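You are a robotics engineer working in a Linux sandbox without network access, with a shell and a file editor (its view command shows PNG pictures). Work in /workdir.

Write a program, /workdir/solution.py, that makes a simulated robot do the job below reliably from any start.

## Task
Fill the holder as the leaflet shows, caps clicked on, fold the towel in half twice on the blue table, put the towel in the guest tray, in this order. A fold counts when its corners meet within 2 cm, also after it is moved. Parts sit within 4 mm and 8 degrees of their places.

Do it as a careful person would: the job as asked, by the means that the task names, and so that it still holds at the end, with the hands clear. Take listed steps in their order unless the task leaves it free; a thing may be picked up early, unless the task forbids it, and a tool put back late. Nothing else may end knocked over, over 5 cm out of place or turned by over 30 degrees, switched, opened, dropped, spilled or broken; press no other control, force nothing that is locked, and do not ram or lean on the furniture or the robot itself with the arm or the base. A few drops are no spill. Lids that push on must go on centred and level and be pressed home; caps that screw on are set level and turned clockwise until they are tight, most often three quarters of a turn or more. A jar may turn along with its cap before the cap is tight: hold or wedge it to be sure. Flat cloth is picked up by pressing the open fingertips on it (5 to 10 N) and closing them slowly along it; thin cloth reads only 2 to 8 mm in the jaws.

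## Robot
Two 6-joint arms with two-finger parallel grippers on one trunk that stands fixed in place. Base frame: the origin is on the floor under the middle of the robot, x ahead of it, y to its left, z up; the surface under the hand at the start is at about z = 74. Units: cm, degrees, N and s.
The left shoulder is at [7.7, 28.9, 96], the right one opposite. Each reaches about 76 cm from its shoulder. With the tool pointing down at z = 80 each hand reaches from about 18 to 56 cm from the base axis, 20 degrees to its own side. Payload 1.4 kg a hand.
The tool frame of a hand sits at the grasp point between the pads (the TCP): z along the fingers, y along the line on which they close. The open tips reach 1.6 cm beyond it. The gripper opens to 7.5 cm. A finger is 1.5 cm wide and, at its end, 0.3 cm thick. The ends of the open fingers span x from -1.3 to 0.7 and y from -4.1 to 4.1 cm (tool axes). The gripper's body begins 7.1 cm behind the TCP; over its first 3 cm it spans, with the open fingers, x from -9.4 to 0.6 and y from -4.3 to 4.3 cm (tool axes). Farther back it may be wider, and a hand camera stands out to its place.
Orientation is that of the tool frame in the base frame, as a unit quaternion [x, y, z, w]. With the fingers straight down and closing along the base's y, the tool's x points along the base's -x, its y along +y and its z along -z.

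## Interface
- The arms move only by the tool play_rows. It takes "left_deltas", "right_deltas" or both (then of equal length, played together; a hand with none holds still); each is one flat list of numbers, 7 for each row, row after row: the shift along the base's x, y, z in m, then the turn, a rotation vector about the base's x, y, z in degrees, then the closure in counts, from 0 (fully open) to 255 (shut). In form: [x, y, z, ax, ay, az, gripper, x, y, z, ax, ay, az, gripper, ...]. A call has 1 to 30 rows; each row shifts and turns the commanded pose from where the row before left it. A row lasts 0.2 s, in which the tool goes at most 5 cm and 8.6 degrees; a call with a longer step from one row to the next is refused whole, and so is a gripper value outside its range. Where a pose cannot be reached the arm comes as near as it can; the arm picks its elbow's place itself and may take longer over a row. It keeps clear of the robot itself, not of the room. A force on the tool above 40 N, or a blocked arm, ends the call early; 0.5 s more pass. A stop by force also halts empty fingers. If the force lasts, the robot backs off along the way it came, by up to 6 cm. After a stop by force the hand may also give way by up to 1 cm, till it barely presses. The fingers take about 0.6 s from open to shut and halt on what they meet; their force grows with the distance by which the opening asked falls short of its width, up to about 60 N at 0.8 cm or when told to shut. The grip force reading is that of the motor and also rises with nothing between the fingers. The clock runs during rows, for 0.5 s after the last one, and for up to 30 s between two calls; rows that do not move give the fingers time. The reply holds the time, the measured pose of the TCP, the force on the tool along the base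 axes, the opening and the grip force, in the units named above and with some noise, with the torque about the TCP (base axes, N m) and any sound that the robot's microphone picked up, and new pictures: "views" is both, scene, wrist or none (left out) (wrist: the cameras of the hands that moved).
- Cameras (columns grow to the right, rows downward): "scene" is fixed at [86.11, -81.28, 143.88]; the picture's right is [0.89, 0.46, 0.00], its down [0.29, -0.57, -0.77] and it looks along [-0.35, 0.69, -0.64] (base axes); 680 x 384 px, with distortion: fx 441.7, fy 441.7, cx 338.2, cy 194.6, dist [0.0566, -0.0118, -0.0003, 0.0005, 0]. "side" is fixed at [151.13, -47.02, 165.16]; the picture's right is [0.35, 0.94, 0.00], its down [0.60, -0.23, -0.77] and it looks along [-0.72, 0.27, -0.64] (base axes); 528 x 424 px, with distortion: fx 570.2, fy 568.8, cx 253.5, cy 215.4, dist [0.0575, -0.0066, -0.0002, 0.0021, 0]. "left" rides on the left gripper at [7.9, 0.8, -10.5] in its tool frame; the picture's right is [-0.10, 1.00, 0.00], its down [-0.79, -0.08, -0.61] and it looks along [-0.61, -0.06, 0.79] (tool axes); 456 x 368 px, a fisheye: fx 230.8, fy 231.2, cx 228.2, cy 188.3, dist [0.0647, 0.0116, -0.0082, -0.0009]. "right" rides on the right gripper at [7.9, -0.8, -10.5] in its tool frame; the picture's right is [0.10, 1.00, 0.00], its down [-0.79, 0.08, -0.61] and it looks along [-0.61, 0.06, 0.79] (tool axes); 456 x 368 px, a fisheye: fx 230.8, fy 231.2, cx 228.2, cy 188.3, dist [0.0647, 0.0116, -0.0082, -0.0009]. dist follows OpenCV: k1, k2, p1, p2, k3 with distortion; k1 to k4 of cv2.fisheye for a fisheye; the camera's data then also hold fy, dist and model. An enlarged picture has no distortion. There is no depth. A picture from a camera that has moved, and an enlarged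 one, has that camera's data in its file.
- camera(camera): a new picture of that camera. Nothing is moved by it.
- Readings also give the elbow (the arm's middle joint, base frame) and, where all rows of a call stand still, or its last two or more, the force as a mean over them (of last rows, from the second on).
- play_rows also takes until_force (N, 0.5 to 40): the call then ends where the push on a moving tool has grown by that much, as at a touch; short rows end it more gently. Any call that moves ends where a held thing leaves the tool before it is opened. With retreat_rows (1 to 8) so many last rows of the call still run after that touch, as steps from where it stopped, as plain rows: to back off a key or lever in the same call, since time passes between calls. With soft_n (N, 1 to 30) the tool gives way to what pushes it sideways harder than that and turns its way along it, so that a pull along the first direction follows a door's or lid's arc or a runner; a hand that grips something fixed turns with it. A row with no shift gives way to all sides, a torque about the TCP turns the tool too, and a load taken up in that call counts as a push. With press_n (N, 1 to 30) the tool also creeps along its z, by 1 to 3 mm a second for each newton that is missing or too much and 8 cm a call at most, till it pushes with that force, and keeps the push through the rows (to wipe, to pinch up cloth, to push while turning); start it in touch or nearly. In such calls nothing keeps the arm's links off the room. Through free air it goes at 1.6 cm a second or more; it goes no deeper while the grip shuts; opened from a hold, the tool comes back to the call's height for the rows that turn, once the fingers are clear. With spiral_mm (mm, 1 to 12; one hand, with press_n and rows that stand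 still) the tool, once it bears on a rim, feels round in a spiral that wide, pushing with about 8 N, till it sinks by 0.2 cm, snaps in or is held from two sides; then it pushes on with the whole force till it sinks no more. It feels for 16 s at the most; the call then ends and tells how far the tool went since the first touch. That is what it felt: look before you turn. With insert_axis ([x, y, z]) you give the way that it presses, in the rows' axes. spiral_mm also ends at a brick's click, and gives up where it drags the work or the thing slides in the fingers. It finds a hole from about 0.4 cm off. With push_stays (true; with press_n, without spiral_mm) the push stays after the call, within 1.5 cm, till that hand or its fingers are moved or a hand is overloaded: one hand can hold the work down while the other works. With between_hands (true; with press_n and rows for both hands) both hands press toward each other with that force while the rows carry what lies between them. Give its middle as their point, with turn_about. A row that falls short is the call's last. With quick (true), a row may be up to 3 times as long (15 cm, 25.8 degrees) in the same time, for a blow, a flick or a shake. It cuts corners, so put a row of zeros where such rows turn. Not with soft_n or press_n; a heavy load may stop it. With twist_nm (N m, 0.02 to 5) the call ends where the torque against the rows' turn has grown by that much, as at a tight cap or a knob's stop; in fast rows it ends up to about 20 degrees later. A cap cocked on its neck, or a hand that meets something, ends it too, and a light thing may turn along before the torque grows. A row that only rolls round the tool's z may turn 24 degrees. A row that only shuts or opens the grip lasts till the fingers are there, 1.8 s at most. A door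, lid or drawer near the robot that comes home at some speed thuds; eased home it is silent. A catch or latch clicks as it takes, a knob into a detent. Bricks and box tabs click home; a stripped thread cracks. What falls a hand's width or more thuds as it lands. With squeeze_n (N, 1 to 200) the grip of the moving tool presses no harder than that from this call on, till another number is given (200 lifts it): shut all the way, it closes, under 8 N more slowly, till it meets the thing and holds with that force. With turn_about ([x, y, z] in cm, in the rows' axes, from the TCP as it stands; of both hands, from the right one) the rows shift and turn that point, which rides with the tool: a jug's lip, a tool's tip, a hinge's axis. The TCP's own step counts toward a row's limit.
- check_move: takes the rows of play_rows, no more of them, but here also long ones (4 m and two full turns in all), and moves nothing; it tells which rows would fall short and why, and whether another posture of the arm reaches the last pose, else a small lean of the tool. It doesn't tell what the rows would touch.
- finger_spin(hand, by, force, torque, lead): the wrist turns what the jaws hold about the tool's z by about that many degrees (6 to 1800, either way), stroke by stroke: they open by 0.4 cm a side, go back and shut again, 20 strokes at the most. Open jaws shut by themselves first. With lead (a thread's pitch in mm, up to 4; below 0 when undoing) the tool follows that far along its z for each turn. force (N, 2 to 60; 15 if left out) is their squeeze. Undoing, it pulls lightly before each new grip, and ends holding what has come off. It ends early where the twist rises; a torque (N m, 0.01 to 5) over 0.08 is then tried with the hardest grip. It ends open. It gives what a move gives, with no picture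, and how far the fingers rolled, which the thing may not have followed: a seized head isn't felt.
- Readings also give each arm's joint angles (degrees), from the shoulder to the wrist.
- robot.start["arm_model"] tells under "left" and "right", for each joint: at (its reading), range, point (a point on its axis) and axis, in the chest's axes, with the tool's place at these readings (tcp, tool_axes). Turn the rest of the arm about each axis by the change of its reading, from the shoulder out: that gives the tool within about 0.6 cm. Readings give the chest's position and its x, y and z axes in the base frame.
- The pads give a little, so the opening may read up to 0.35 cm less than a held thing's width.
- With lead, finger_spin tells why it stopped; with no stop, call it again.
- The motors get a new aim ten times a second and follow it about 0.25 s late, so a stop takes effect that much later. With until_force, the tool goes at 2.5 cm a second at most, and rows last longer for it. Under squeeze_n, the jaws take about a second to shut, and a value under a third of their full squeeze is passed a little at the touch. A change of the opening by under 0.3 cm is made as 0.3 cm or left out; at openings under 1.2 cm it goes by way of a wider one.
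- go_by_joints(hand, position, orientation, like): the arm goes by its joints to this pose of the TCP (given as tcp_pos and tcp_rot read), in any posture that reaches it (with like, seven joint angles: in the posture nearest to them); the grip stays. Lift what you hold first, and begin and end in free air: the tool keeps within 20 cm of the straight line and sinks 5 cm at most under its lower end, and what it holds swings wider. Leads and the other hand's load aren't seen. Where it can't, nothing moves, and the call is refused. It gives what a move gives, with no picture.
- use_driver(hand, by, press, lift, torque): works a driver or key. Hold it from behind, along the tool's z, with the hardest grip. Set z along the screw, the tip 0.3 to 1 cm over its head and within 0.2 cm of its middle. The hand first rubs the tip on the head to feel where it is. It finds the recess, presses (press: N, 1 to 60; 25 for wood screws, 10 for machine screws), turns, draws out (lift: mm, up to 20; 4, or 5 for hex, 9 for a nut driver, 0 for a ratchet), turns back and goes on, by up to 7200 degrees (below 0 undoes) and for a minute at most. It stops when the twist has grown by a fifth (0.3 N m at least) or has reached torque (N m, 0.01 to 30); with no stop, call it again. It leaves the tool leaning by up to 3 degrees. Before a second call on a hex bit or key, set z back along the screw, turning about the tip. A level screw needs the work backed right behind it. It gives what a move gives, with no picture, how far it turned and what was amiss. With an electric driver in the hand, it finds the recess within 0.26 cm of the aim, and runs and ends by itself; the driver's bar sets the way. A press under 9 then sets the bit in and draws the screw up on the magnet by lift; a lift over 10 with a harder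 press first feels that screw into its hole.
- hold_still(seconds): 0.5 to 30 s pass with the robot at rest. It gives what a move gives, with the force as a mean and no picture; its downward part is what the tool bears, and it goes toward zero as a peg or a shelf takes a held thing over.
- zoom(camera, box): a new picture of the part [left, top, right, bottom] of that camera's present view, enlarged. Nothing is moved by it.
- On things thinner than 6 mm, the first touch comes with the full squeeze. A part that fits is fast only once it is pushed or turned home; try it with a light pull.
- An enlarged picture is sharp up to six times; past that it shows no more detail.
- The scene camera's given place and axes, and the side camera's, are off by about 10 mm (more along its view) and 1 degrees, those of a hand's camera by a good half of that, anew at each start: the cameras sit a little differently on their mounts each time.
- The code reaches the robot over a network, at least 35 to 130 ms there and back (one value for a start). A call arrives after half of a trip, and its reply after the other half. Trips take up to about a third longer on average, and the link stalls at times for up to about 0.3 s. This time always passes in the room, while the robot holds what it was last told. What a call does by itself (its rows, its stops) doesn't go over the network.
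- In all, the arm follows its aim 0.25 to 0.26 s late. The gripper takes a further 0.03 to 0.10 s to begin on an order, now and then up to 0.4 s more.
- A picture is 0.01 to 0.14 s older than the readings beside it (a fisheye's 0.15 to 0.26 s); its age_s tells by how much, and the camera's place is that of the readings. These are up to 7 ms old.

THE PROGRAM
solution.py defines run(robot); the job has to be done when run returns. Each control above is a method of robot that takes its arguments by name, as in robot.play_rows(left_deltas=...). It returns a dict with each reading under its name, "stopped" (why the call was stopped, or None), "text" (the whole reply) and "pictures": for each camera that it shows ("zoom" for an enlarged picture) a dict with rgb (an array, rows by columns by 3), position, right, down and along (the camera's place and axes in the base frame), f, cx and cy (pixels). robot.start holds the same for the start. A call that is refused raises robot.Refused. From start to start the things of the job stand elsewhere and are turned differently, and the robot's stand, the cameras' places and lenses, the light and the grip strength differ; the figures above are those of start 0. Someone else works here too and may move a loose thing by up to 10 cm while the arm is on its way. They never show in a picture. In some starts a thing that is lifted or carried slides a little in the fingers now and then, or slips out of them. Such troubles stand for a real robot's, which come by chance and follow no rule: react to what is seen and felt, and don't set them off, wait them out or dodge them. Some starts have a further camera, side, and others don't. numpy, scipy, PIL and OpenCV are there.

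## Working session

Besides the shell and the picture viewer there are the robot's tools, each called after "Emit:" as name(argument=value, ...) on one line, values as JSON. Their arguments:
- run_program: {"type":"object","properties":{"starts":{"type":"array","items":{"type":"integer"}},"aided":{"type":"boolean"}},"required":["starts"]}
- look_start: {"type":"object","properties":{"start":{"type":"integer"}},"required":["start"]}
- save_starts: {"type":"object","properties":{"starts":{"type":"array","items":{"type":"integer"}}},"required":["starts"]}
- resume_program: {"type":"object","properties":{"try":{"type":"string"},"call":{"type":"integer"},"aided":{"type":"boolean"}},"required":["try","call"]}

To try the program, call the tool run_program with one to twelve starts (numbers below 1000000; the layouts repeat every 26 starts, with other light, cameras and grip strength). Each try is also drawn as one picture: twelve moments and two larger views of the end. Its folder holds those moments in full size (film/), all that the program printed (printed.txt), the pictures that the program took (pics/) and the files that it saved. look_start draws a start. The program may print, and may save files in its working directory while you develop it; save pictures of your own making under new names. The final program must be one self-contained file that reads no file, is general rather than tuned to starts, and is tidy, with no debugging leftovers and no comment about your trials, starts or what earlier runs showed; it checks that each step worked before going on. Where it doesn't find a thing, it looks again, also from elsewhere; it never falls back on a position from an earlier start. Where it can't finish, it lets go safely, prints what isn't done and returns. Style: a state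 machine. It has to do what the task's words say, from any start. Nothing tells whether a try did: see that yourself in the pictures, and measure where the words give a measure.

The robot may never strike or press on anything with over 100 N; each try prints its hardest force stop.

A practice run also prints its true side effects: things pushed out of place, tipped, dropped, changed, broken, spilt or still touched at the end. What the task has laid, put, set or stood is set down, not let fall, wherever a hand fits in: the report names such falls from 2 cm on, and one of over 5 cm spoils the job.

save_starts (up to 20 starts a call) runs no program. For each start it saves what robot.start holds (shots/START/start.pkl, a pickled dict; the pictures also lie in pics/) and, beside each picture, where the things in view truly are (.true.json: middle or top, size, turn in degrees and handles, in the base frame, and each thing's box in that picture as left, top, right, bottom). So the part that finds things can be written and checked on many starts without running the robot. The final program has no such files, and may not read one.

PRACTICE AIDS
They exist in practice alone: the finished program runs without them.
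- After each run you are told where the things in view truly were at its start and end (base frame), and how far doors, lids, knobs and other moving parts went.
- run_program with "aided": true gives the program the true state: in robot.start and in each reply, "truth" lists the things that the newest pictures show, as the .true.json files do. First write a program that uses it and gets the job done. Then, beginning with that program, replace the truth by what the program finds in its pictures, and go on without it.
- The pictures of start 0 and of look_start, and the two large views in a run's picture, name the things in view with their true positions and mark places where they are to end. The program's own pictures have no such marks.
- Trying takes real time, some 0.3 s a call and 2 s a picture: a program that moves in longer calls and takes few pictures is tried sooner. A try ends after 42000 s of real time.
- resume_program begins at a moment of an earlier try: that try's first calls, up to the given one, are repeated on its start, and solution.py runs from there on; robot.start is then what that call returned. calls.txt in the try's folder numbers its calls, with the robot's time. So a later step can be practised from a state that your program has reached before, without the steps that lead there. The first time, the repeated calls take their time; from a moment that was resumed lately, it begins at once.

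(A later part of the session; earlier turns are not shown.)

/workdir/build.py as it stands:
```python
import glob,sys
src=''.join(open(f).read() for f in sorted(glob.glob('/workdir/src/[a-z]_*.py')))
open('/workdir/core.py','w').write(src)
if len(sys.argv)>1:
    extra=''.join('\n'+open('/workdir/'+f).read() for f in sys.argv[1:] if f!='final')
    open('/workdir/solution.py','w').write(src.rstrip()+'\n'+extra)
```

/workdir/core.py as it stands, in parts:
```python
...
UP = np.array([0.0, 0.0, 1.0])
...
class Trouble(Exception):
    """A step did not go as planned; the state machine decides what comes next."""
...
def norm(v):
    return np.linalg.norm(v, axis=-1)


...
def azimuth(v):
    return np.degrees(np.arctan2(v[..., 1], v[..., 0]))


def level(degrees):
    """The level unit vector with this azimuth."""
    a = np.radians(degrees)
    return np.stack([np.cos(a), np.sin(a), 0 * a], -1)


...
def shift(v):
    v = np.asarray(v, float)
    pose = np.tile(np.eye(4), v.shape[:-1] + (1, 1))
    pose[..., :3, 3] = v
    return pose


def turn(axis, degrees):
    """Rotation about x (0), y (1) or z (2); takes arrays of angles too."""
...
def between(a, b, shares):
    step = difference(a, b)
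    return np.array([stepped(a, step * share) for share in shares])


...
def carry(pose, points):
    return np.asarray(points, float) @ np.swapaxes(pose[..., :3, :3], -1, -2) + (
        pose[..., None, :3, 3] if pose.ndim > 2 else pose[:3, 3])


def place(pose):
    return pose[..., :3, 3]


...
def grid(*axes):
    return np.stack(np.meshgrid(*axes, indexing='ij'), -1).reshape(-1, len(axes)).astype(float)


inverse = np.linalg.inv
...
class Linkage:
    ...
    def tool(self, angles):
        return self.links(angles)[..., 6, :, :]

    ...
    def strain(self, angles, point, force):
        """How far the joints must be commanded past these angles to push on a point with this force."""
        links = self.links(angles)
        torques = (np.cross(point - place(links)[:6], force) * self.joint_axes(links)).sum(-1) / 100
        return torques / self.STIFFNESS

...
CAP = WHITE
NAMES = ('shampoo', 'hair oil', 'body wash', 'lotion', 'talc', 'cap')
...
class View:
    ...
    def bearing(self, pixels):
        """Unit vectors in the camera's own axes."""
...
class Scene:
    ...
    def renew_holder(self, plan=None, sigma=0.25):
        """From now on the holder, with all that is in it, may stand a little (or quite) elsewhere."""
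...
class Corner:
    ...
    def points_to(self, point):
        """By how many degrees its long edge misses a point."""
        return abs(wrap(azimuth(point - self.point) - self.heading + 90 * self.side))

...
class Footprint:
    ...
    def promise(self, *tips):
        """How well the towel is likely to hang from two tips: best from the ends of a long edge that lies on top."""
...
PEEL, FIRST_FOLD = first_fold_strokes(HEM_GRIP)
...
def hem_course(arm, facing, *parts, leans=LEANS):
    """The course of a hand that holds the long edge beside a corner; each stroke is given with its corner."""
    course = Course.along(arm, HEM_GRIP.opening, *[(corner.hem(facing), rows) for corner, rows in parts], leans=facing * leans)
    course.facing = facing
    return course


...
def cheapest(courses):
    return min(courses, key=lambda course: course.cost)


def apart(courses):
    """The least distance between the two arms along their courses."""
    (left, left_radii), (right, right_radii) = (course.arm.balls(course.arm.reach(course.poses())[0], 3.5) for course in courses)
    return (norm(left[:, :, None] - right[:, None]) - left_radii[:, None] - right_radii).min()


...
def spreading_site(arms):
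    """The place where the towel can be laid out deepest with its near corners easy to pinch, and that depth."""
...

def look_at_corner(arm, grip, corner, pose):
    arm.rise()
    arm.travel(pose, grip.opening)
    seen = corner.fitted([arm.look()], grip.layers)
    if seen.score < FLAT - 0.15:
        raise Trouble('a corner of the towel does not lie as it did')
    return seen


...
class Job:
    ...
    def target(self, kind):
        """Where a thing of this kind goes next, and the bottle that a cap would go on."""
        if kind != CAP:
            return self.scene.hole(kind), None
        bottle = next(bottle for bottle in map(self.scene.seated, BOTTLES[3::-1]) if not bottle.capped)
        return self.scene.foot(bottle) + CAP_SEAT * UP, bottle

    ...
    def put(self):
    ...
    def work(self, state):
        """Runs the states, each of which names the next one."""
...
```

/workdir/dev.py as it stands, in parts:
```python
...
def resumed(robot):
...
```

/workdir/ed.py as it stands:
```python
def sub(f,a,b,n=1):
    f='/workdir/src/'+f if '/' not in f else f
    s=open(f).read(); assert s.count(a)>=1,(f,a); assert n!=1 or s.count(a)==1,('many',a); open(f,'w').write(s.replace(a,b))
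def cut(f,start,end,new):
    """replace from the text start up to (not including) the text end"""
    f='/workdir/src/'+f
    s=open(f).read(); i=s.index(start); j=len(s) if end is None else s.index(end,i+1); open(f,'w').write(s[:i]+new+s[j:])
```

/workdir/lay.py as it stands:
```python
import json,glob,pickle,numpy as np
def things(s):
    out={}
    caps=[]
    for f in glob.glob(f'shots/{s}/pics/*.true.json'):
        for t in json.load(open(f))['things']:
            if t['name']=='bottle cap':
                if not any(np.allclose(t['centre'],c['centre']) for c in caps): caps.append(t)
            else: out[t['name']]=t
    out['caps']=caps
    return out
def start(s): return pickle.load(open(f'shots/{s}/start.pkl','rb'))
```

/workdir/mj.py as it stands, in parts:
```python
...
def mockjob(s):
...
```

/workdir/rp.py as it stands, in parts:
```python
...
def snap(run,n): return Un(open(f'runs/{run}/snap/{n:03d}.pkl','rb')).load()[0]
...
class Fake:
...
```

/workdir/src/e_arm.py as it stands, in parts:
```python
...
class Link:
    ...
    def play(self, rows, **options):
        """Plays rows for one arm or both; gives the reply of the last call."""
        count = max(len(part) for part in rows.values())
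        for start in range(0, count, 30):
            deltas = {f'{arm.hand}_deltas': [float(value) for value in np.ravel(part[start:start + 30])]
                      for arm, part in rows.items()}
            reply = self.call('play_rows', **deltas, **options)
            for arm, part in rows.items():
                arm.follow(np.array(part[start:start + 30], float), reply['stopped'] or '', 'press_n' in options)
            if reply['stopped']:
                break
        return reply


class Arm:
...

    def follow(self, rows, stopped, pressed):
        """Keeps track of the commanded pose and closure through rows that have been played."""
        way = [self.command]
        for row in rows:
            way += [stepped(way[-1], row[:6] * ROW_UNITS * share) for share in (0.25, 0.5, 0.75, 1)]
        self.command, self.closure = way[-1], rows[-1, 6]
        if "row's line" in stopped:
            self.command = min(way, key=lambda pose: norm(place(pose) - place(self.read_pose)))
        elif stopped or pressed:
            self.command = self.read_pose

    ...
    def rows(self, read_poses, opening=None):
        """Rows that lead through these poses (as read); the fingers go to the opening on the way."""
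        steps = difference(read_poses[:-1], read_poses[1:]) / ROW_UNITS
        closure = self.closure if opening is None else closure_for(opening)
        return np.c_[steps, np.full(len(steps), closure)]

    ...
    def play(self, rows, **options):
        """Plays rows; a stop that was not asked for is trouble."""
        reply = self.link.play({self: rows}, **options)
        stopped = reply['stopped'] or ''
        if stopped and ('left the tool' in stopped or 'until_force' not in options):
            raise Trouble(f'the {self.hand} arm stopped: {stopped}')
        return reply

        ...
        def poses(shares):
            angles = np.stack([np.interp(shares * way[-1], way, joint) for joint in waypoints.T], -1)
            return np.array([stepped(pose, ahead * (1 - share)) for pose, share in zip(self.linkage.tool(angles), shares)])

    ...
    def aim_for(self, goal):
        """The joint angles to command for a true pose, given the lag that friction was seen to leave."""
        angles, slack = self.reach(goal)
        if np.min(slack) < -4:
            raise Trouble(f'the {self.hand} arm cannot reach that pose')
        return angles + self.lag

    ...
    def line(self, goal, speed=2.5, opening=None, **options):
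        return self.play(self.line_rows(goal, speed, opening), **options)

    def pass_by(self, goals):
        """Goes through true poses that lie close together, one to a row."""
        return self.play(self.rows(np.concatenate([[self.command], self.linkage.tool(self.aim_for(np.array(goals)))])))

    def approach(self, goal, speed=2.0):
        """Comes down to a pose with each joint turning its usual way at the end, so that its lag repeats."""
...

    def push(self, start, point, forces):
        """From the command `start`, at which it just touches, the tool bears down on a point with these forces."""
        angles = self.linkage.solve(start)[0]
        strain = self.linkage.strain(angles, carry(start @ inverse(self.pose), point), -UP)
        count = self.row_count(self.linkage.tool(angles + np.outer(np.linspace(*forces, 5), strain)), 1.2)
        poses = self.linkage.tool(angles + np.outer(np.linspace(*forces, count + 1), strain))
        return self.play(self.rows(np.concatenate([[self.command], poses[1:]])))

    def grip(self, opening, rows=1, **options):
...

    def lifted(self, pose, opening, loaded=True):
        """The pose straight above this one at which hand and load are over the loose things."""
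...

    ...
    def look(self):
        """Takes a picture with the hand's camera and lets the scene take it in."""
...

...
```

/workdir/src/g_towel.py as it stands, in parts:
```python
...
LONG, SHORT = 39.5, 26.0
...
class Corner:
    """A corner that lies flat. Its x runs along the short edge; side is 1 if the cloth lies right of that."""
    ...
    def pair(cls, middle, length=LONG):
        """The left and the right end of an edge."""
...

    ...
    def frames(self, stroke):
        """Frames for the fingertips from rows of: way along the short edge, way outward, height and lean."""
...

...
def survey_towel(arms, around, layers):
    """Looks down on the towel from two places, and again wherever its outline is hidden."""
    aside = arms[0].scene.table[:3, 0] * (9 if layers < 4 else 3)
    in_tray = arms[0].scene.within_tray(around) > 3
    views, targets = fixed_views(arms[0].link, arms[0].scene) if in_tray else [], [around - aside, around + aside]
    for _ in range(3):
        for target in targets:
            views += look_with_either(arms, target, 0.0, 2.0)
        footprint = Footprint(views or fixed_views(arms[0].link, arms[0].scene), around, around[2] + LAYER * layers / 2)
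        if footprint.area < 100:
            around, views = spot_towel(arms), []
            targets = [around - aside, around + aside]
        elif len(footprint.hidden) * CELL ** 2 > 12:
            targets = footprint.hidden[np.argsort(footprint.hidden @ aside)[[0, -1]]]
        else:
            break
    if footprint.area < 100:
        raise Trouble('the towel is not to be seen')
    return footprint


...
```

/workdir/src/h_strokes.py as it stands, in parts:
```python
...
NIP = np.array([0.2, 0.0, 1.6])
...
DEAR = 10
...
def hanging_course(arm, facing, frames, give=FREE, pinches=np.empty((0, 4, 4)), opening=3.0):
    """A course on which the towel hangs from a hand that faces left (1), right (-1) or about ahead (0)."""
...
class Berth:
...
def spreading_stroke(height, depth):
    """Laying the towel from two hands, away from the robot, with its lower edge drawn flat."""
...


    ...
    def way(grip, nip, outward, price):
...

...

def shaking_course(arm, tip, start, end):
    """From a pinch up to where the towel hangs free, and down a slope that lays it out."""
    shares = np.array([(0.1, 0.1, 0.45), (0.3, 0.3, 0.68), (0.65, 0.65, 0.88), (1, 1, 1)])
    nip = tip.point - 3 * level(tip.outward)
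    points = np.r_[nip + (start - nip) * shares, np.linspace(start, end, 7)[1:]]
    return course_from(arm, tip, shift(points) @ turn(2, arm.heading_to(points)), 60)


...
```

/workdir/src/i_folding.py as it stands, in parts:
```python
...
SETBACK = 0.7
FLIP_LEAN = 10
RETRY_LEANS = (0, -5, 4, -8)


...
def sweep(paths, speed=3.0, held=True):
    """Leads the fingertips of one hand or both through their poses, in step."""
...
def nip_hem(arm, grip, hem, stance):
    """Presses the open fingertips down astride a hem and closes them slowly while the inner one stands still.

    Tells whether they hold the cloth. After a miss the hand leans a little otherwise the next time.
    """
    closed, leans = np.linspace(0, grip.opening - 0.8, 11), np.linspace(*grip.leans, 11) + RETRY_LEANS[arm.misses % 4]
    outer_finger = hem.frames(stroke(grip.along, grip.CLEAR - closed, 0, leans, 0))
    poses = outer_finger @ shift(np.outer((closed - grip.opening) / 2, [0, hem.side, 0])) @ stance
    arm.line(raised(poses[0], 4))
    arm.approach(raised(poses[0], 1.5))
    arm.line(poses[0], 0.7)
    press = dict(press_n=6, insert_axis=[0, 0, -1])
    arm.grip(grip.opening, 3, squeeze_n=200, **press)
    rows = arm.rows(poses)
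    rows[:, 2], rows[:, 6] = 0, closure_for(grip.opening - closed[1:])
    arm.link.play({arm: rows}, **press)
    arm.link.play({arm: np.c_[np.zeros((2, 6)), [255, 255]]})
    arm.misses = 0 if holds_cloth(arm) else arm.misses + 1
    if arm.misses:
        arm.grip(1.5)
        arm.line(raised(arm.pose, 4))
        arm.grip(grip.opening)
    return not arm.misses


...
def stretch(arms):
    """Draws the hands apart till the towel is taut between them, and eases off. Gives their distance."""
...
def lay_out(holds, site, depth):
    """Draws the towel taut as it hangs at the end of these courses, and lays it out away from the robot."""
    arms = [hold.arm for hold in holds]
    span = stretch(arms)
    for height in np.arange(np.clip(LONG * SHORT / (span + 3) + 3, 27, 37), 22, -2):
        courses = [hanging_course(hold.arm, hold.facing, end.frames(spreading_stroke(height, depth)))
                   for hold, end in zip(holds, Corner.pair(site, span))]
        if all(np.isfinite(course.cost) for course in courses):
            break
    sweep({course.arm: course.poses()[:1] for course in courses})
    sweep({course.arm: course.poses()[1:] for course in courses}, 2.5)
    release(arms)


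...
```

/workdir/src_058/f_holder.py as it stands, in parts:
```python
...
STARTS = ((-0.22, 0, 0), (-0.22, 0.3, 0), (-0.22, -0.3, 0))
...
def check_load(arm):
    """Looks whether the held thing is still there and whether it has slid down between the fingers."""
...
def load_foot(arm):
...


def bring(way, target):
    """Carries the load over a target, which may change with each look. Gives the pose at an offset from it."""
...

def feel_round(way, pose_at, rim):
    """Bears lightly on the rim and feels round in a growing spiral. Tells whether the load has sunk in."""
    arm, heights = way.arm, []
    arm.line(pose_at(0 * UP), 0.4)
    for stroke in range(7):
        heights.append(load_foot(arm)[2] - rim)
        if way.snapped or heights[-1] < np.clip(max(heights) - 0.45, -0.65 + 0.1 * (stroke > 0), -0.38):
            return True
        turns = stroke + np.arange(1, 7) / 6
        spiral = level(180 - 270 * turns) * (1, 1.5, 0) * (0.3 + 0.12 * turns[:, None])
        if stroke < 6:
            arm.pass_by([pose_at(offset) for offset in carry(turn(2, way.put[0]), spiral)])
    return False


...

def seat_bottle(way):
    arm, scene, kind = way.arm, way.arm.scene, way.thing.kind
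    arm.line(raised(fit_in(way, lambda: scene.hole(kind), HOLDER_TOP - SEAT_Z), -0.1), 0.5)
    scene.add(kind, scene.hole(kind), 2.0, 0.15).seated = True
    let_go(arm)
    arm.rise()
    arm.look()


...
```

```bash
cd /workdir && cat > e1.py <<'E'
from ed import *
cut('i_folding.py','''    press = dict(press_n=6''','''    arm.link.play({arm: np.c_[np.zeros((2, 6)), [255, 255]]})''','''    pressing = np.array([arm.bearing(pose, NIP, CLOTH_PRESS) for pose in poses])
    arm.play(arm.rows(between(arm.command, pressing[0], np.linspace(0, 1, 4))), squeeze_n=200)
    arm.link.play({arm: arm.rows(pressing, grip.opening - closed[1:])})
''')
sub('i_folding.py','FLIP_LEAN = 10\n','FLIP_LEAN = 10\nCLOTH_PRESS = 6.5\n')
sub('e_arm.py',", reply['stopped'] or '', 'press_n' in options)",", reply['stopped'] or '')")
sub('e_arm.py',"def follow(self, rows, stopped, pressed):","def follow(self, rows, stopped):")
sub('e_arm.py',"elif stopped or pressed:","elif stopped:")
sub('e_arm.py','''    def push(self, start, point, forces):''','''    def bearing(self, goal, point, force):
        """The command at which the tool, in this true pose, bears down on one of its points with a force."""
        angles = self.aim_for(goal)
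        return self.linkage.tool(angles + self.linkage.strain(angles, carry(self.linkage.tool(angles), point), -force * UP))

    def push(self, start, point, forces):''')
cut('f_holder.py','def feel_round','def seat_bottle','''def feel_round(way, pose_at, middle):
    """Bears lightly on the rim and feels round its middle in a growing spiral. Tells whether the load has sunk in.

    The spiral is kept centred against the slide that a soft wrist gives. A cap that sinks far off lies beside the neck.
    """
    arm, heights, ahead, slide, spiral = way.arm, [], level(way.put[0]), 0.0, [0 * UP]
    arm.line(pose_at(0 * UP), 0.4)
    for stroke in range(7):
        miss = load_foot(arm) - middle
        heights.append(miss[2])
        if way.snapped or heights[-1] < np.clip(max(heights) - 0.45, -0.65 + 0.1 * (stroke > 0), -0.38):
            return way.snapped or arm.load.kind != CAP or norm(miss[:2]) < 0.7
        slide = np.clip(slide + 0.7 * (miss - spiral[-1]) @ ahead, -0.8, 0.8)
        turns = stroke + np.arange(1, 7) / 6
        spiral = carry(turn(2, way.put[0]), level(180 - 270 * turns) * (1, 1.5, 0) * (0.3 + 0.1 * turns[:, None]))
        if stroke < 6:
            arm.pass_by([pose_at(offset - slide * ahead) for offset in spiral])
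    return False


def fit_in(way, target, depth):
    """Lowers the load into (or over) an opening of this depth. Gives the pose in which it would be home."""
    arm, over = way.arm, bring(way, target)
    for start in carry(turn(2, way.put[0]), STARTS) + depth * UP:
        arm.approach(over(start + 1.5 * UP))
        arm.look()
        arm.approach(over(start + 0.6 * UP), 0.7)
        sunk = feel_round(way, lambda offset: over(start + offset - 1.1 * UP), target() + depth * UP)
        arm.scene.renew_holder(sigma=0.15)
        if sunk:
            arm.line(over((depth - 1) * UP), 0.5)
            return over(0 * UP)
        arm.line(arm.lifted(over(start + 3 * UP), arm.gap))
        check_load(arm)
    raise Trouble(f'the {NAMES[arm.load.kind]} does not go into its place')


''')
sub('g_towel.py','CELL ** 2 > 12:','CELL ** 2 > 3:')
cut('i_folding.py','''    for height in np.arange(np.clip(LONG * SHORT''','''    sweep({course.arm: course.poses()[:1]''','''    courses = plan_laying(holds, site, depth, span)
''')
sub('i_folding.py','''    span = stretch(arms)
    courses = plan_laying(holds, site, depth, span)''','''    courses = plan_laying(holds, site, depth, stretch(arms))''')
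sub('h_strokes.py','''def shaking_course''','''def plan_laying(holds, site, depth, span):
    """Courses that lay the hanging towel out: from lower down, less deep or to one side if need be."""
    height = np.clip(LONG * SHORT / (span + 3) + 3, 27, 37)
    changes = grid([0, 2, 5], [0, 4, 8, 12], [0, 3, -3, 7, -7])
    for lower, shorter, aside in changes[np.argsort(abs(changes) @ (2, 1, 0.7))]:
        ends = Corner.pair(site @ shift([0, aside, 0]), span)
        courses = [hanging_course(hold.arm, hold.facing, end.frames(spreading_stroke(height - lower, depth - shorter)))
                   for hold, end in zip(holds, ends)]
        if all(course.cost < DEAR for course in courses):
            return courses
    raise Trouble('there is no room to lay the towel out')


def shaking_course''')
E
python e1.py; grep -n "def spreading_stroke" -A5 src/h_strokes.py; for s in 128 131 134 137 138 139 142 144 146; do ./tl 060_start$s | sed 's/| nip_hem ok op[^|]*//g; s/| look[^|]*//g; s/| lower[^|]*//g; s/| laid[^|]*//g; s/| after[^|]*//g; s/z \[[^]]*\]//' | cut -c1-170; done
```

```text
217:def spreading_stroke(height, depth):
218-    """Laying the towel from two hands, away from the robot, with its lower edge drawn flat."""
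219-    sunk = np.r_[-2, 0, 1.5, np.linspace(4, height - 4.5, 4)]
220-    return stroke(np.minimum(drawn(sunk, 6, 2) - 1.5, depth - 2), 0, height - 2 - sunk, 0, FREE)
221-
222-

### 060_start128| L1 c2:6.0 0.35 
284 A331 open 0.33 [c2 c1 x x x x x x] | L2 c3:9.2 0.71 
301 A580 open 0.57 [c3 x c2* x* x] | L1 c0:6.0 0.23 
318 A470 open 0.47 [x c2* c0* x*] | L1 c3:3.8 0.83 | R2 c2:2.0 0.32 | stretch 34.3  
352 A491 open 0.48 [x* c2* x* x*] | L1 c3:0.8 0.83 | R1 c1:4.2 0.37 | stretch 41.2  
396 A630 open 0.61 [c2* c1* x* c3* c0] | stretch 36.9  | REL [2.5, 2.8] 
449 A518 open 0.53 | box [13.4 41.1] tray -44.4 | REL [1.6, 2.7, 3.1, 0.2, 1.6, 2.5] 
479 A270 open 0.28 | box [14.5 20.5] tray -26.8 | REL [1.0, 3.0, 3.3, 0.4, 0.7, 3.1] 
514 A271 open 0.27 | box [14.3 20.8] tray 0.4 

### 060_start131
237 A249 open 0.25 [x c2 x* x c3 x*] | L1 c0:1.2 0.87 
255 A447 open 0.45 [c0* x* c1* c3*] | L1 c1:1.0 0.24 | R1 c0:1.4 0.21 | stretch 36.1  
292 A840 open 0.82 [c3* x* x* c2*] | stretch 37.0  | REL [1.3, 0.3] 
349 A490 open 0.5 | box [12.8 40 ] tray -56.1 | REL [1.5, 1.2, 1.5, 0.3, 1.7, 0.9] 
380 A253 open 0.24 | box [13.1 20.2] tray -36.3 | REL [2.8, 1.4, 2.1, 0.3, 2.5, 1.6] 
415 A268 open 0.27 | box [14.3 19.9] tray 0.3 

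### 060_start134
263 A249 open 0.24 [x c2* x* x c3 x] | L1 c2:8.1 0.88 
280 A500 open 0.49 [x x c0* x* x c2*] | L1 c0:1.9 0.22 
297 A382 open 0.38 [x* c1 c2 c0] | L2 c0:1.3 0.24 | R2 c2:0.8 0.33 | stretch 44.4  
334 A584 open 0.58 [c3* x x c2 x c0] | L1 c3:2.3 0.86 | R2 c2:0.2 0.24 | stretch 38.0  
375 A784 open 0.77 [c1* x* x* c0*] | stretch 37.0  | REL [4.9, 2.3] 
433 A467 open 0.47 | box [12.6 41.3] tray -58.1 
461 A248 open 0.24 | box [12.5 21.2] tray -38.0 
497 A243 open 0.23 | box [13.2 20 ] tray 0.3 

### 060_start137
272 A271 open 0.24 [x x x x c3 x*] | L1 c2:1.2 0.45 
289 A453 open 0.44 [c2 c3 x*] | L1 c0:3.5 0.45 | R2 c2:1.5 0.31 | stretch 42.2  | TROUBLE the R arm has no way with the towel 
325 A438 open 0.43 [c2 x x* c0*] | L1 c0:1.8 0.76 | nip_hem MISS1 op 5.0 R gap 4.98 nip [6.2 -4 1.1] tilt 33 side -1 {2: [5.6,-5.6,1.1]} | TROUBLE something holds the R a
356 A433 open 0.44 [x x x* x*] | L1 c3:3.3 0.42 | R2 c2:1.9 0.45 | stretch 38.2  | TROUBLE the R arm has no way with the towel 
391 A376 open 0.37 [x* c2 x x c0*] | L1 c0:2.1 0.31 | R1 c1:4.1 0.36 | stretch 44.5  
432 A423 open 0.43 [c3* c1* c2 x* c0] | L2 c0:0.1 0.22 | R1 c1:1.0 0.25 | stretch 37.2  | TROUBLE the R arm has no way with the towel 
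470 A366 open 0.38 [x x x c2* c3] | L1 c2:1.1 0.25 
492 A494 open 0.51 [x c1* c2 c0*] | L1 c0:2.4 0.2 | R2 c2:0.9 0.25 | stretch 44.0  | TROUBLE the R arm has no way with the towel 
530 A361 open 0.37 [x x c2* c0 x] | if _tm.time()-_T0>_CAP and name in(spread_out,search): raise RuntimeEr | RuntimeError: time cap 

### 060_start138
246 A271 open 0.26 [c2 x x c3 x* x x] | L1 c0:1.7 0.68 
264 A504 open 0.49 [c2* c1 x x x c0 x*] | L2 c0:2.7 0.34 | nip_hem MISS1 op 4.2 R gap 4.19 nip [1.9 -2.8 3 ] tilt -18 side -1 {2: [2.7,-1.3,0.3]} | R1 c2:0.9 0.19 | stret
309 A573 open 0.56 [x x c0* c1*] | L1 c0:2.3 0.19 | R1 c1:1.9 0.15 | stretch 35.6  
349 A867 open 0.86 [x* x* c3* c2*] | nip_hem MISS1 op 3.5 R gap 3.5 nip [-0.1 -1.9 2.2] tilt 12 side 1 {2: [-1.6,0.3,0.3]} | stretch 36.7  | REL [3.6, 1.5] 
414 A469 open 0.47 | box [12.6 41.9] tray -48.0 [x* x* c3* c2*] | L1 c3:0.6 0.31 | R1 c1:0.3 0.47 | stretch 38.0  
449 A509 open 0.53 [x x x* x*] | L1 c0:3.7 0.37 | R2 c1:1.7 0.84 | stretch 33.1  
488 A363 open 0.37 [x* c3 x c1] | L1 c2:4.8 0.87 
508 A576 open 0.56 [x* x c1* c0*] | L1 c1:1.2 0.25 | R1 c0:1.1 0.22 | stretch 37.4  
547 A1024 open 1.0 [c0* c1* c2* c3*] | stretch 36.4  | REL [0.4, 2.0] 
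603 A453 open 0.47 | box [12.2 40.7] tray -47.8 
634 A242 open 0.25 | box [12.4 20.9] tray -28.1 
669 A258 open 0.24 | box [14 21.] tray 0.2 

### 060_start139
237 A243 open 0.23 [x c2 x x* x c3 x* x] | L1 c2:9.4 0.24 
255 A375 open 0.37 [x x x x c0 c3*] | L1 c3:1.6 0.27 
272 A540 open 0.52 [x c1 c2 x] | L2 c1:1.3 0.3 | R2 c3:2.9 0.48 | stretch 44.3  
308 A613 open 0.6 [x* c3 x c1* c2*] | L1 c1:0.4 0.33 | R1 c0:1.6 0.37 | stretch 37.4  
348 A806 open 0.79 [c3* x* c1* c2*] | stretch 36.3  | REL [2.7, 0.6] 
400 A500 open 0.5 | box [12.9 40.8] tray -52.7 | REL [2.7, 1.6, 1.6, 2.1, 1.3, 1.3] 
430 A264 open 0.25 | box [13.5 21.1] tray -34.7 | REL [1.9, 1.6, 2.3, 1.4, 3.3, 1.1] 
465 A264 open 0.27 | box [15 19.6] tray -0.1 

### 060_start142
267 A274 open 0.25 [x c2* x c3 x* x] | L1 c0:0.8 0.54 
285 A521 open 0.49 [x x c2 c1*] | L1 c1:2.2 0.22 | R2 c0:3.0 0.25 | stretch 39.2  
325 A778 open 0.78 [c3* x* x* c2*] | L1 c2:2.2 0.25 | R1 c3:0.9 0.14 | stretch 37.1  
363 A970 open 0.95 [c0* c3* c2* c1*] | L1 c1:1.2 0.4 | R1 c0:0.8 0.25 | stretch 38.3  
404 A1031 open 1.0 [c3* c0* c1* c2*] | L1 c2:2.1 0.18 | R1 c3:1.1 0.22 | stretch 37.3  
443 A1025 open 1.0 [c1* c0* c3* c2*] | stretch 37.4  | REL [0.7, 0.8] 
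500 A509 open 0.52 | box [13.1 40.4] tray -61.6 | REL [0.8, 1.9, 1.0, 1.5, 2.2, 0.6] 
531 A270 open 0.28 | box [13.7 20.7] tray -41.9 | REL [1.2, 1.4, 1.6, 1.0, 1.8, 1.8] 
566 A257 open 0.27 | box [13.7 20 ] tray 1.3 

### 060_start144
238 A283 open 0.24 [x c2 x x c3 x*] | R1 c0:0.9 0.45 
257 A626 open 0.61 [c3 c0 x c2 c1*] | L1 c1:1.7 0.25 | R1 c3:1.3 0.28 | stretch 45.0  
309 A428 open 0.42 [c2* c0* c3 x c1*] | L2 c1:5.1 0.6 | R2 c3:1.3 0.25 | stretch 44.2  
348 A439 open 0.4 [c1 c2* c0* c3 x x*] | nip_hem MISS1 op 3.5 L gap 3.5 nip [0.1 -2.8 2.7] tilt 12 side 1 {1: [-0.9,-6.6,0.5]} | TROUBLE something holds the L arm back 
369 A401 open 0.4 [c2* c0* c3 x c1] | L2 c1:1.1 0.7 | R1 c0:1.1 0.12 | stretch 33.5  
404 A725 open 0.69 [c3* x c0 x* c2*] | stretch 37.7  | REL [1.3, 1.3] 
458 A529 open 0.52 | box [13.5 41.1] tray -51.1 | REL [1.3, 1.2, 1.0, 2.0, 0.9, 2.3] 
487 A270 open 0.28 | box [13.8 20.1] tray -30.8 | REL [1.3, 0.9, 3.2, 3.2, 4.0, 2.7] 
522 A255 open 0.26 | box [14.5 20.4] tray 0.0 

### 060_start146
264 A253 open 0.24 [x x x x x x c3 x*] | R1 c0:1.6 0.35 
283 A604 open 0.6 [c1* c3* c0* c2*] | L1 c2:1.5 0.29 | R1 c0:1.5 0.78 | stretch 41.2  
318 A465 open 0.47 [c1* x c0 x x] | L2 c2:5.3 0.29 | R2 c0:2.1 0.74 | stretch 38.4  
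351 A392 open 0.39 [c1 x* c0 c2 x] | L2 c2:6.0 0.34 | R1 c3:3.0 0.45 | stretch 34.4  
386 A480 open 0.46 [c0* x x c2* c1*] | L1 c1:1.7 0.43 | R1 c0:1.9 0.26 | stretch 36.6  
420 A614 open 0.6 [c3* x x* c2 c1*] | TROUBLE something holds the L arm back 
432 A612 open 0.6 [c3* x* x c2 c1*] | R2 c0:1.0 0.16 | TROUBLE the hands stopped: stopped in row 5 (R hand): the held thing L 
449 A610 open 0.6 [c1* c3* x* x* c2] | L1 c1:1.2 0.22 | R2 c0:0.8 0.22 | stretch 35.4  
482 A832 open 0.82 [c2* c3* x* x] | stretch 36.9  | REL [1.1, 2.0] 
539 A460 open 0.47 | box [11.5 41.1] tray -52.8 [c3* x* x* c2*] | if _tm.time()-_T0>_CAP and name in(spread_out,search): raise RuntimeEr | RuntimeError: time cap 
```

```bash
cd /workdir && python build.py dev.py; cat mj.py mjall; cat > q5.py <<'E'
from rp import *
run='060_start142'
for n in (325,363,404):
    job=snap(run,n); job.link.robot=Fake(run); site=job.fold_site[0]; print(n,place(site),azimuth(site[:3,0]),place(job.spread_site[0]),job.spread_site[1])
    for pair in permutations([t for t in job.tips if t.flat],2):
        left,right=corners=[t.corner for t in pair]
        if left.side>right.side and max(left.points_to(right.point), right.points_to(left.point)) < 30:
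            cs=[cheapest(hem_course(arm, facing, (corner, PEEL), (end, FIRST_FOLD)) for facing in (1, -1)) for arm, corner, end in zip(job.arms, corners, Corner.pair(site))]
            print('  ',left.point,right.point,round(left.score,2),round(right.score,2),round(job.towel.promise(*pair),2),[round(c.cost,1) for c in cs],np.isfinite(sum(c.cost for c in cs)) and apart(cs))
E
python q5.py
```

```text
from rp import *
import time
def mockjob(s):
    class F:
        class Refused(Exception): pass
        start=lay.start(s)
    job=Job(F()); sc=job.scene; T=lay.things(s); t=T['blue table']; W=flat_pose(*t['top'][:2],t['yaw'])
    sc.table=W@shift([0,-35.5,0]); sc.holder_mark=sc.calibration.add_landmark(*carry(W,[0,-1.5,0])[:2],t['yaw'])
    sc.tray=flat_pose(*T['tray']['top'][:2],T['tray']['yaw']); sc.leaflet=W@shift([0,5,0])
    for k in BOTTLES: th=sc.add(k,sc.hole(k),5); th.seated=th.capped=True
    return job,W
if __name__=='__main__':
  for s in map(int,sys.argv[1:]):
    job,W=mockjob(s); arms=job.arms; t0=time.time(); f=lambda F:(place(F)[:2].round(0),'un',carry(inverse(W),place(F))[:2].round(1),round(wrap(azimuth(F[:3,0])-azimuth(W[:3,1]))))
    try: S,d=spreading_site(arms); print(s,"spread",*f(S)[1:],d,end=" ")
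    except Trouble as e: print(s,e,end=' | ')
    try:
        F,sd=folding_site(arms); t1=time.time(); cs=Corner.pair(F); c1=[cheapest(hem_course(a,g,(c,FIRST_FOLD)) for g in (1,-1)) for a,c in zip(arms,cs)]; c0=[cheapest(hem_course(a,g,(p,PEEL),(c,FIRST_FOLD)) for g in (1,-1)) for a,p,c in zip(arms,Corner.pair(S),cs)]; print([round(c.cost,1) for c in c0],feasible(c0),end=' '); fl,en=cs[::sd]
        print('fold',*f(F),sd,[(round(c.cost,1),c.facing) for c in c1],'flip',[round(Course.along(a,5,(fl,SECOND_FOLD)).cost,1) for a in arms],end=' ')
        for a in arms:
            B=Berth(a,-sd); c=Course.along(a,7,(en,LIFT_STACK)).costs+B.costs; k=c.argmin()
            if c[k]<99: print(a.hand[0],round(c[k],1),TILTS[k],end=' ')
        print('%.0fs'%(t1-t0))
    except Trouble as e: print(e,[(a.hand[0],sd,round(Berth(a,sd).costs.min(),1)) for a in arms for sd in(1,-1)])
#!/bin/bash
cd /workdir; python build.py; (python mj.py 0 2 4 6 8 10 12 14 16 18 20 22 24 > /tmp/a.txt & python mj.py 1 3 5 7 9 11 13 15 17 19 21 23 25 > /tmp/b.txt; wait); sort -n /tmp/a.txt /tmp/b.txt
325 [34.81 11.6  74.  ] -8.324201071828336 [33.36 20.61 74.  ] 26
   [63.28  7.62 74.  ] [52.28 46.32 74.  ] 0.84 0.85 2.69 [8.1, inf] False
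   [30.93 37.42 74.  ] [48.08  0.82 74.  ] 0.91 0.75 2.63 [1.2, 1.2] 15.440351629444985
363 [34.81 11.6  74.  ] -8.324201071828336 [33.36 20.61 74.  ] 26
   [64.43  8.67 74.  ] [54.73 47.67 74.  ] 0.88 0.97 2.68 [18.3, inf] False
   [31.13 41.67 74.  ] [39.78  2.42 74.  ] 0.73 0.75 2.58 [1.2, 1.2] 15.44015638723211
404 [34.81 11.6  74.  ] -8.324201071828336 [33.36 20.61 74.  ] 26
   [63.28  8.67 74.  ] [56.48 48.17 74.  ] 0.91 0.95 2.66 [18.2, inf] False
   [30.43 43.82 74.  ] [37.88  4.07 74.  ] 0.92 0.75 2.63 [1.2, 1.2] 15.440174882929485
```

```bash
cd /workdir && cat > x1.py <<'E'
def main(robot):
    job,state=resumed(robot); job.fold_site=None
    job.work('view_towel')
E
cat > mk.py <<'E'
from mj import *
import types
for s in map(int,sys.argv[1:]):
    job,W=mockjob(s); arms=job.arms; S,d=spreading_site(arms); out=[]
    for span,fs in ((30,(0,0)),(38,(0,0)),(45,(0,0)),(37,(1,1)),(37,(-1,-1))):
        try:
            cs=plan_laying([types.SimpleNamespace(arm=a,facing=f) for a,f in zip(arms,fs)],S,d,span)
            p=np.mean([carry(inverse(S),place(c.poses()@shift(NIP))) for c in cs],0); out.append('h%.0f d%.0f a%.0f'%(p[0,2],p[-1,0]+2,p[0,1]))
        except Trouble: out.append('--')
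    print(s,d,' | '.join(out),flush=True)
E
python build.py dev.py x1.py; (python mk.py 7 19 18 4 0 8 14 22 24 3 11 21 > /tmp/mk.txt 2>&1 &)
```

```text
(no output)
```

Emit:
resume_program(try="058_start107", call=396, aided=true)

```text
start 107: the program ran to its end; ended at 949 s after 138 calls; force stops 0; side effects: none; picture: runs/061_start107/film.png
truly, at the start (base frame, cm): mini shampoo bottle middle [51.7, 18.0, 77.6], turned 176.0 degrees; mini hair oil bottle middle [76.4, 18.5, 77.6], turned 27.0 degrees; mini body wash bottle middle [32.2, 11.8, 77.6], turned 161.0 degrees; mini lotion bottle middle [62.8, 14.0, 77.6], turned -108.0 degrees; talc shaker middle [52.3, 7.5, 77.3], turned 70.0 degrees; bottle cap middle [45.7, 26.6, 74.8], turned -64.0 degrees; bottle cap middle [54.1, 23.5, 74.8], turned 90.0 degrees; bottle cap middle [52.6, 38.8, 74.8], turned -158.0 degrees; bottle cap middle [46.7, 10.9, 74.8], turned 67.0 degrees; towel middle [46.9, -14.5, 76.3], its own corners [[43.2, -5.2, 74.3], [43.0, -18.4, 74.3], [44.2, -27.9, 74.3], [49.9, -3.7, 74.3]], 26% lying open; blue table top [64.0, -7.0, 74.0], turned -90.0 degrees; tray top [48.1, -42.3, 74.5], turned -119.0 degrees; bottle holder middle [62.5, -7.0, 75.2], turned -90.0 degrees; guest tray middle [48.1, -42.3, 75.4], turned -119.0 degrees
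truly, at the end (base frame, cm): mini shampoo bottle middle [62.4, 4.2, 78.4], turned 166.0 degrees; mini hair oil bottle middle [62.5, -1.3, 78.4], turned 6.0 degrees; mini body wash bottle middle [62.6, -7.1, 78.4], turned 111.0 degrees; mini lotion bottle middle [62.5, -12.5, 78.4], turned 82.0 degrees; talc shaker middle [62.6, -18.3, 78.1], turned 57.0 degrees; bottle cap middle [62.6, -7.1, 81.9], turned -93.0 degrees; bottle cap middle [62.4, 4.2, 81.9], turned 63.0 degrees; bottle cap middle [62.5, -1.3, 81.9], turned 161.0 degrees; bottle cap middle [62.5, -12.5, 81.9], turned 39.0 degrees; towel middle [50.2, -43.2, 76.4], its own corners [[52.8, -39.9, 75.5], [42.9, -34.6, 77.2], [42.8, -33.1, 76.4], [43.0, -35.2, 74.8]], 25% lying open; blue table top [64.0, -7.0, 74.0], turned -90.0 degrees; tray top [48.1, -42.3, 74.5], turned -119.0 degrees; guest tray middle [48.1, -42.3, 75.4], turned -119.0 degrees
Done: the holder is filled and the folded towel lies in the tray.
```

```bash
cd /workdir; cat /tmp/mk.txt; grep "##" runs/061_start107/log.txt | grep -v "## view\|## tips" | sed 's/  */ /g; s/look_at_corner/look/; s/## //; s/score //' | cut -c1-170; ls runs/061_start107/o*_si.png | xargs -n1 basename | tr '\n' ' '
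```

```text
7 19 h34 d19 a-0 | h28 d19 a0 | h27 d19 a3 | -- | h29 d19 a0
19 22 h34 d22 a0 | h28 d22 a0 | h27 d22 a-0 | h29 d22 a0 | --
18 16 h34 d16 a0 | h28 d16 a0 | h27 d16 a0 | h29 d16 a0 | --
4 19 h34 d19 a-3 | h28 d19 a0 | h27 d19 a0 | h29 d19 a-0 | h29 d19 a-0
0 22 h34 d22 a-0 | h28 d22 a0 | h27 d22 a0 | -- | h29 d22 a-0
8 24 h34 d24 a0 | h28 d24 a0 | h27 d24 a0 | h29 d24 a0 | --
14 24 h34 d24 a0 | h28 d24 a0 | h27 d24 a0 | -- | h29 d24 a0
22 22 h34 d22 a0 | h28 d22 a0 | h27 d22 a0 | h29 d22 a0 | h29 d22 a0
24 22 h34 d22 a0 | h28 d22 a0 | h27 d22 a0 | h29 d22 a0 | h29 d22 a0
3 24 h34 d24 a0 | h28 d24 a0 | h27 d24 a0 | h29 d24 a0 | --
11 22 h34 d22 a0 | h28 d22 a0 | h27 d22 a0 | -- | h29 d22 a0
21 22 h34 d22 a0 | h28 d22 a0 | h27 d22 a-0 | h29 d22 a0 | --
 look left 0.97 moved [ 0.1 -0.1 -1. ] {2: [0.4, -0.5, 0.3]}
 nip_hem ok op 3.5 left gap 0.25 nip [-0.2 -0.4 0.1] tilt 12 side -1 {2: [-1.3, -0.4, 1.1]}
 look right 0.97 moved [ 0.4 -0.2 3. ] {3: [0.2, -0.2, 0.3]}
 nip_hem ok op 3.5 right gap 0.74 nip [-0.4 0.3 -0.4] tilt 12 side 1 {3: [-1.6, 0.7, 0.3]}
 stretch 37.4 z [ 77.3 76.9 102.1 102.6]
 lower 0.99 moved [-0.6 -0.2 2. ] {1: [0.4, -0.1, 0.6]}
 lower 0.98 moved [ 0.7 -0.3 0. ] {0: [0.6, 0.2, 0.3]}
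 lower 1.00 moved [ 0. 0.1 -1. ] {1: [0.4, -0.2, 0.6]}
 lower 0.98 moved [ 0.3 -0.5 2. ] {0: [0.4, -0.2, 0.3]}
 laid left nip [ 2.4 -2. 1.7] lean 13 {1: [0.4, -0.1, 0.4], 2: [2.3, -1.0, 2.5]}
 laid right nip [ 2.2 -0.8 1.8] lean 13 {0: [0.4, -0.2, 0.3], 3: [2.0, 0.3, 2.9]}
 released [[36.9, -9.1, 74.3], [35.4, 30.7, 74.5], [34.2, 29.1, 74.7], [37.5, -10.0, 75.3]] open 0.52 d03,12 1.1 2.0 01,23 39.8 39.2 02,13 38.3 40.8
 after {1: [0.4, -0.1, 0.5], 2: [-0.8, -1.6, 0.7]}
 after {0: [0.4, -0.2, 0.3], 3: [0.9, 0.7, 1.3]}
 box [13.3 41. ] tray -53.9
 look left 0.87 moved [0.1 0.2 2. ] {0: [0.1, -0.9, 0.3], 3: [0.6, 0.1, 1.3]}
 look left 0.91 moved [ 1. 0.3 -5. ] {1: [0.7, -0.3, 0.5], 2: [-0.5, -1.9, 0.7]}
 nip_hem ok op 5.0 left gap 0.36 nip [ 7. -2.2 0.4] tilt 14 side 1 {1: [1.9, -0.4, 1.6], 2: [0.3, -1.4, 1.5]}
 laid left nip [ 6.6 -3.3 2.9] lean -8 {0: [0.2, -1.2, 0.3], 1: [2.5, -2.0, 5.5], 2: [0.2, -1.3, 4.8], 3: [0.7, -0.3, 1.3]}
 released [[36.9, -8.8, 74.3], [37.4, -9.2, 76.1], [36.1, -10.0, 75.1], [37.5, -9.7, 74.6]] open 0.27 d03,12 1.1 1.5 01,23 0.6 1.4 02,13 1.4 0.5
 after {0: [0.2, -1.2, 0.3], 1: [0.6, -0.7, 2.1], 2: [-0.8, -0.1, 1.1], 3: [0.7, -0.2, 0.6]}
 box [13.5 19.8] tray -35.4
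 look right 1.02 moved [-0.3 -0.2 -1. ] {0: [1.6, -1.6, 0.3], 1: [2.1, -1.2, 2.1], 2: [0.8, -0.4, 1.1], 3: [2.2, -0.7, 0.6]}
 nip_hem ok op 7.0 right gap 1.22 nip [ 5.4 -4.3 0.3] tilt 5 side -1 {0: [3.0, -1.9, 0.3], 1: [3.7, -2.5, 3.6], 2: [2.7, -1.3, 3.6], 3: [4.3, -2.1, 0.4]}
 released [[52.8, -39.9, 75.5], [42.9, -34.6, 77.2], [42.8, -33.1, 76.4], [43.0, -35.2, 74.8]] open 0.25 d03,12 10.9 1.5 01,23 11.2 2.1 02,13 12.1 0.6
 box [14.3 19.1] tray 0.6
o0429_wise_si.png o0433_wise_si.png o0438_wise_si.png o0443_wise_si.png o0448_wise_si.png o0451_wise_si.png o0480_ross_si.png o0483_ross_si.png o0486_ross_si.png o0490_ross_si.png o0511_stow_si.png o0514_stow_si.png o0517_stow_si.png o0523_stow_si.png 
```

```bash
cd /workdir && wc -l src/*.py && ls runs/061_start107 | head -80 && df -h . | tail -1
```

```text
   198 src/a_geometry.py
   421 src/b_vision.py
   172 src/c_calibration.py
   460 src/d_scene.py
   304 src/e_arm.py
   332 src/f_holder.py
   194 src/g_towel.py
   326 src/h_strokes.py
   245 src/i_folding.py
   275 src/j_job.py
  2927 total
calls.pkl
calls.txt
film
film.png
log.txt
my
o0429_wise_si.png
o0431_wise_sc.png
o0433_wise_si.png
o0434_wise_sc.png
o0438_wise_si.png
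o0439_wise_sc.png
o0443_wise_si.png
o0444_wise_sc.png
o0448_wise_si.png
o0449_wise_sc.png
o0451_wise_si.png
o0452_wise_sc.png
o0480_ross_si.png
o0481_ross_sc.png
o0483_ross_si.png
o0484_ross_sc.png
o0486_ross_si.png
o0487_ross_sc.png
o0490_ross_si.png
o0491_ross_sc.png
o0511_stow_si.png
o0512_stow_sc.png
o0514_stow_si.png
o0515_stow_sc.png
o0517_stow_si.png
o0518_stow_sc.png
o0523_stow_si.png
o0524_stow_sc.png
pics
printed.txt
snap
solution.py
start.pkl
t412.png
t469.png
t499.png
t533.png
/dev/vda        252G   17G   65G  21% /
```

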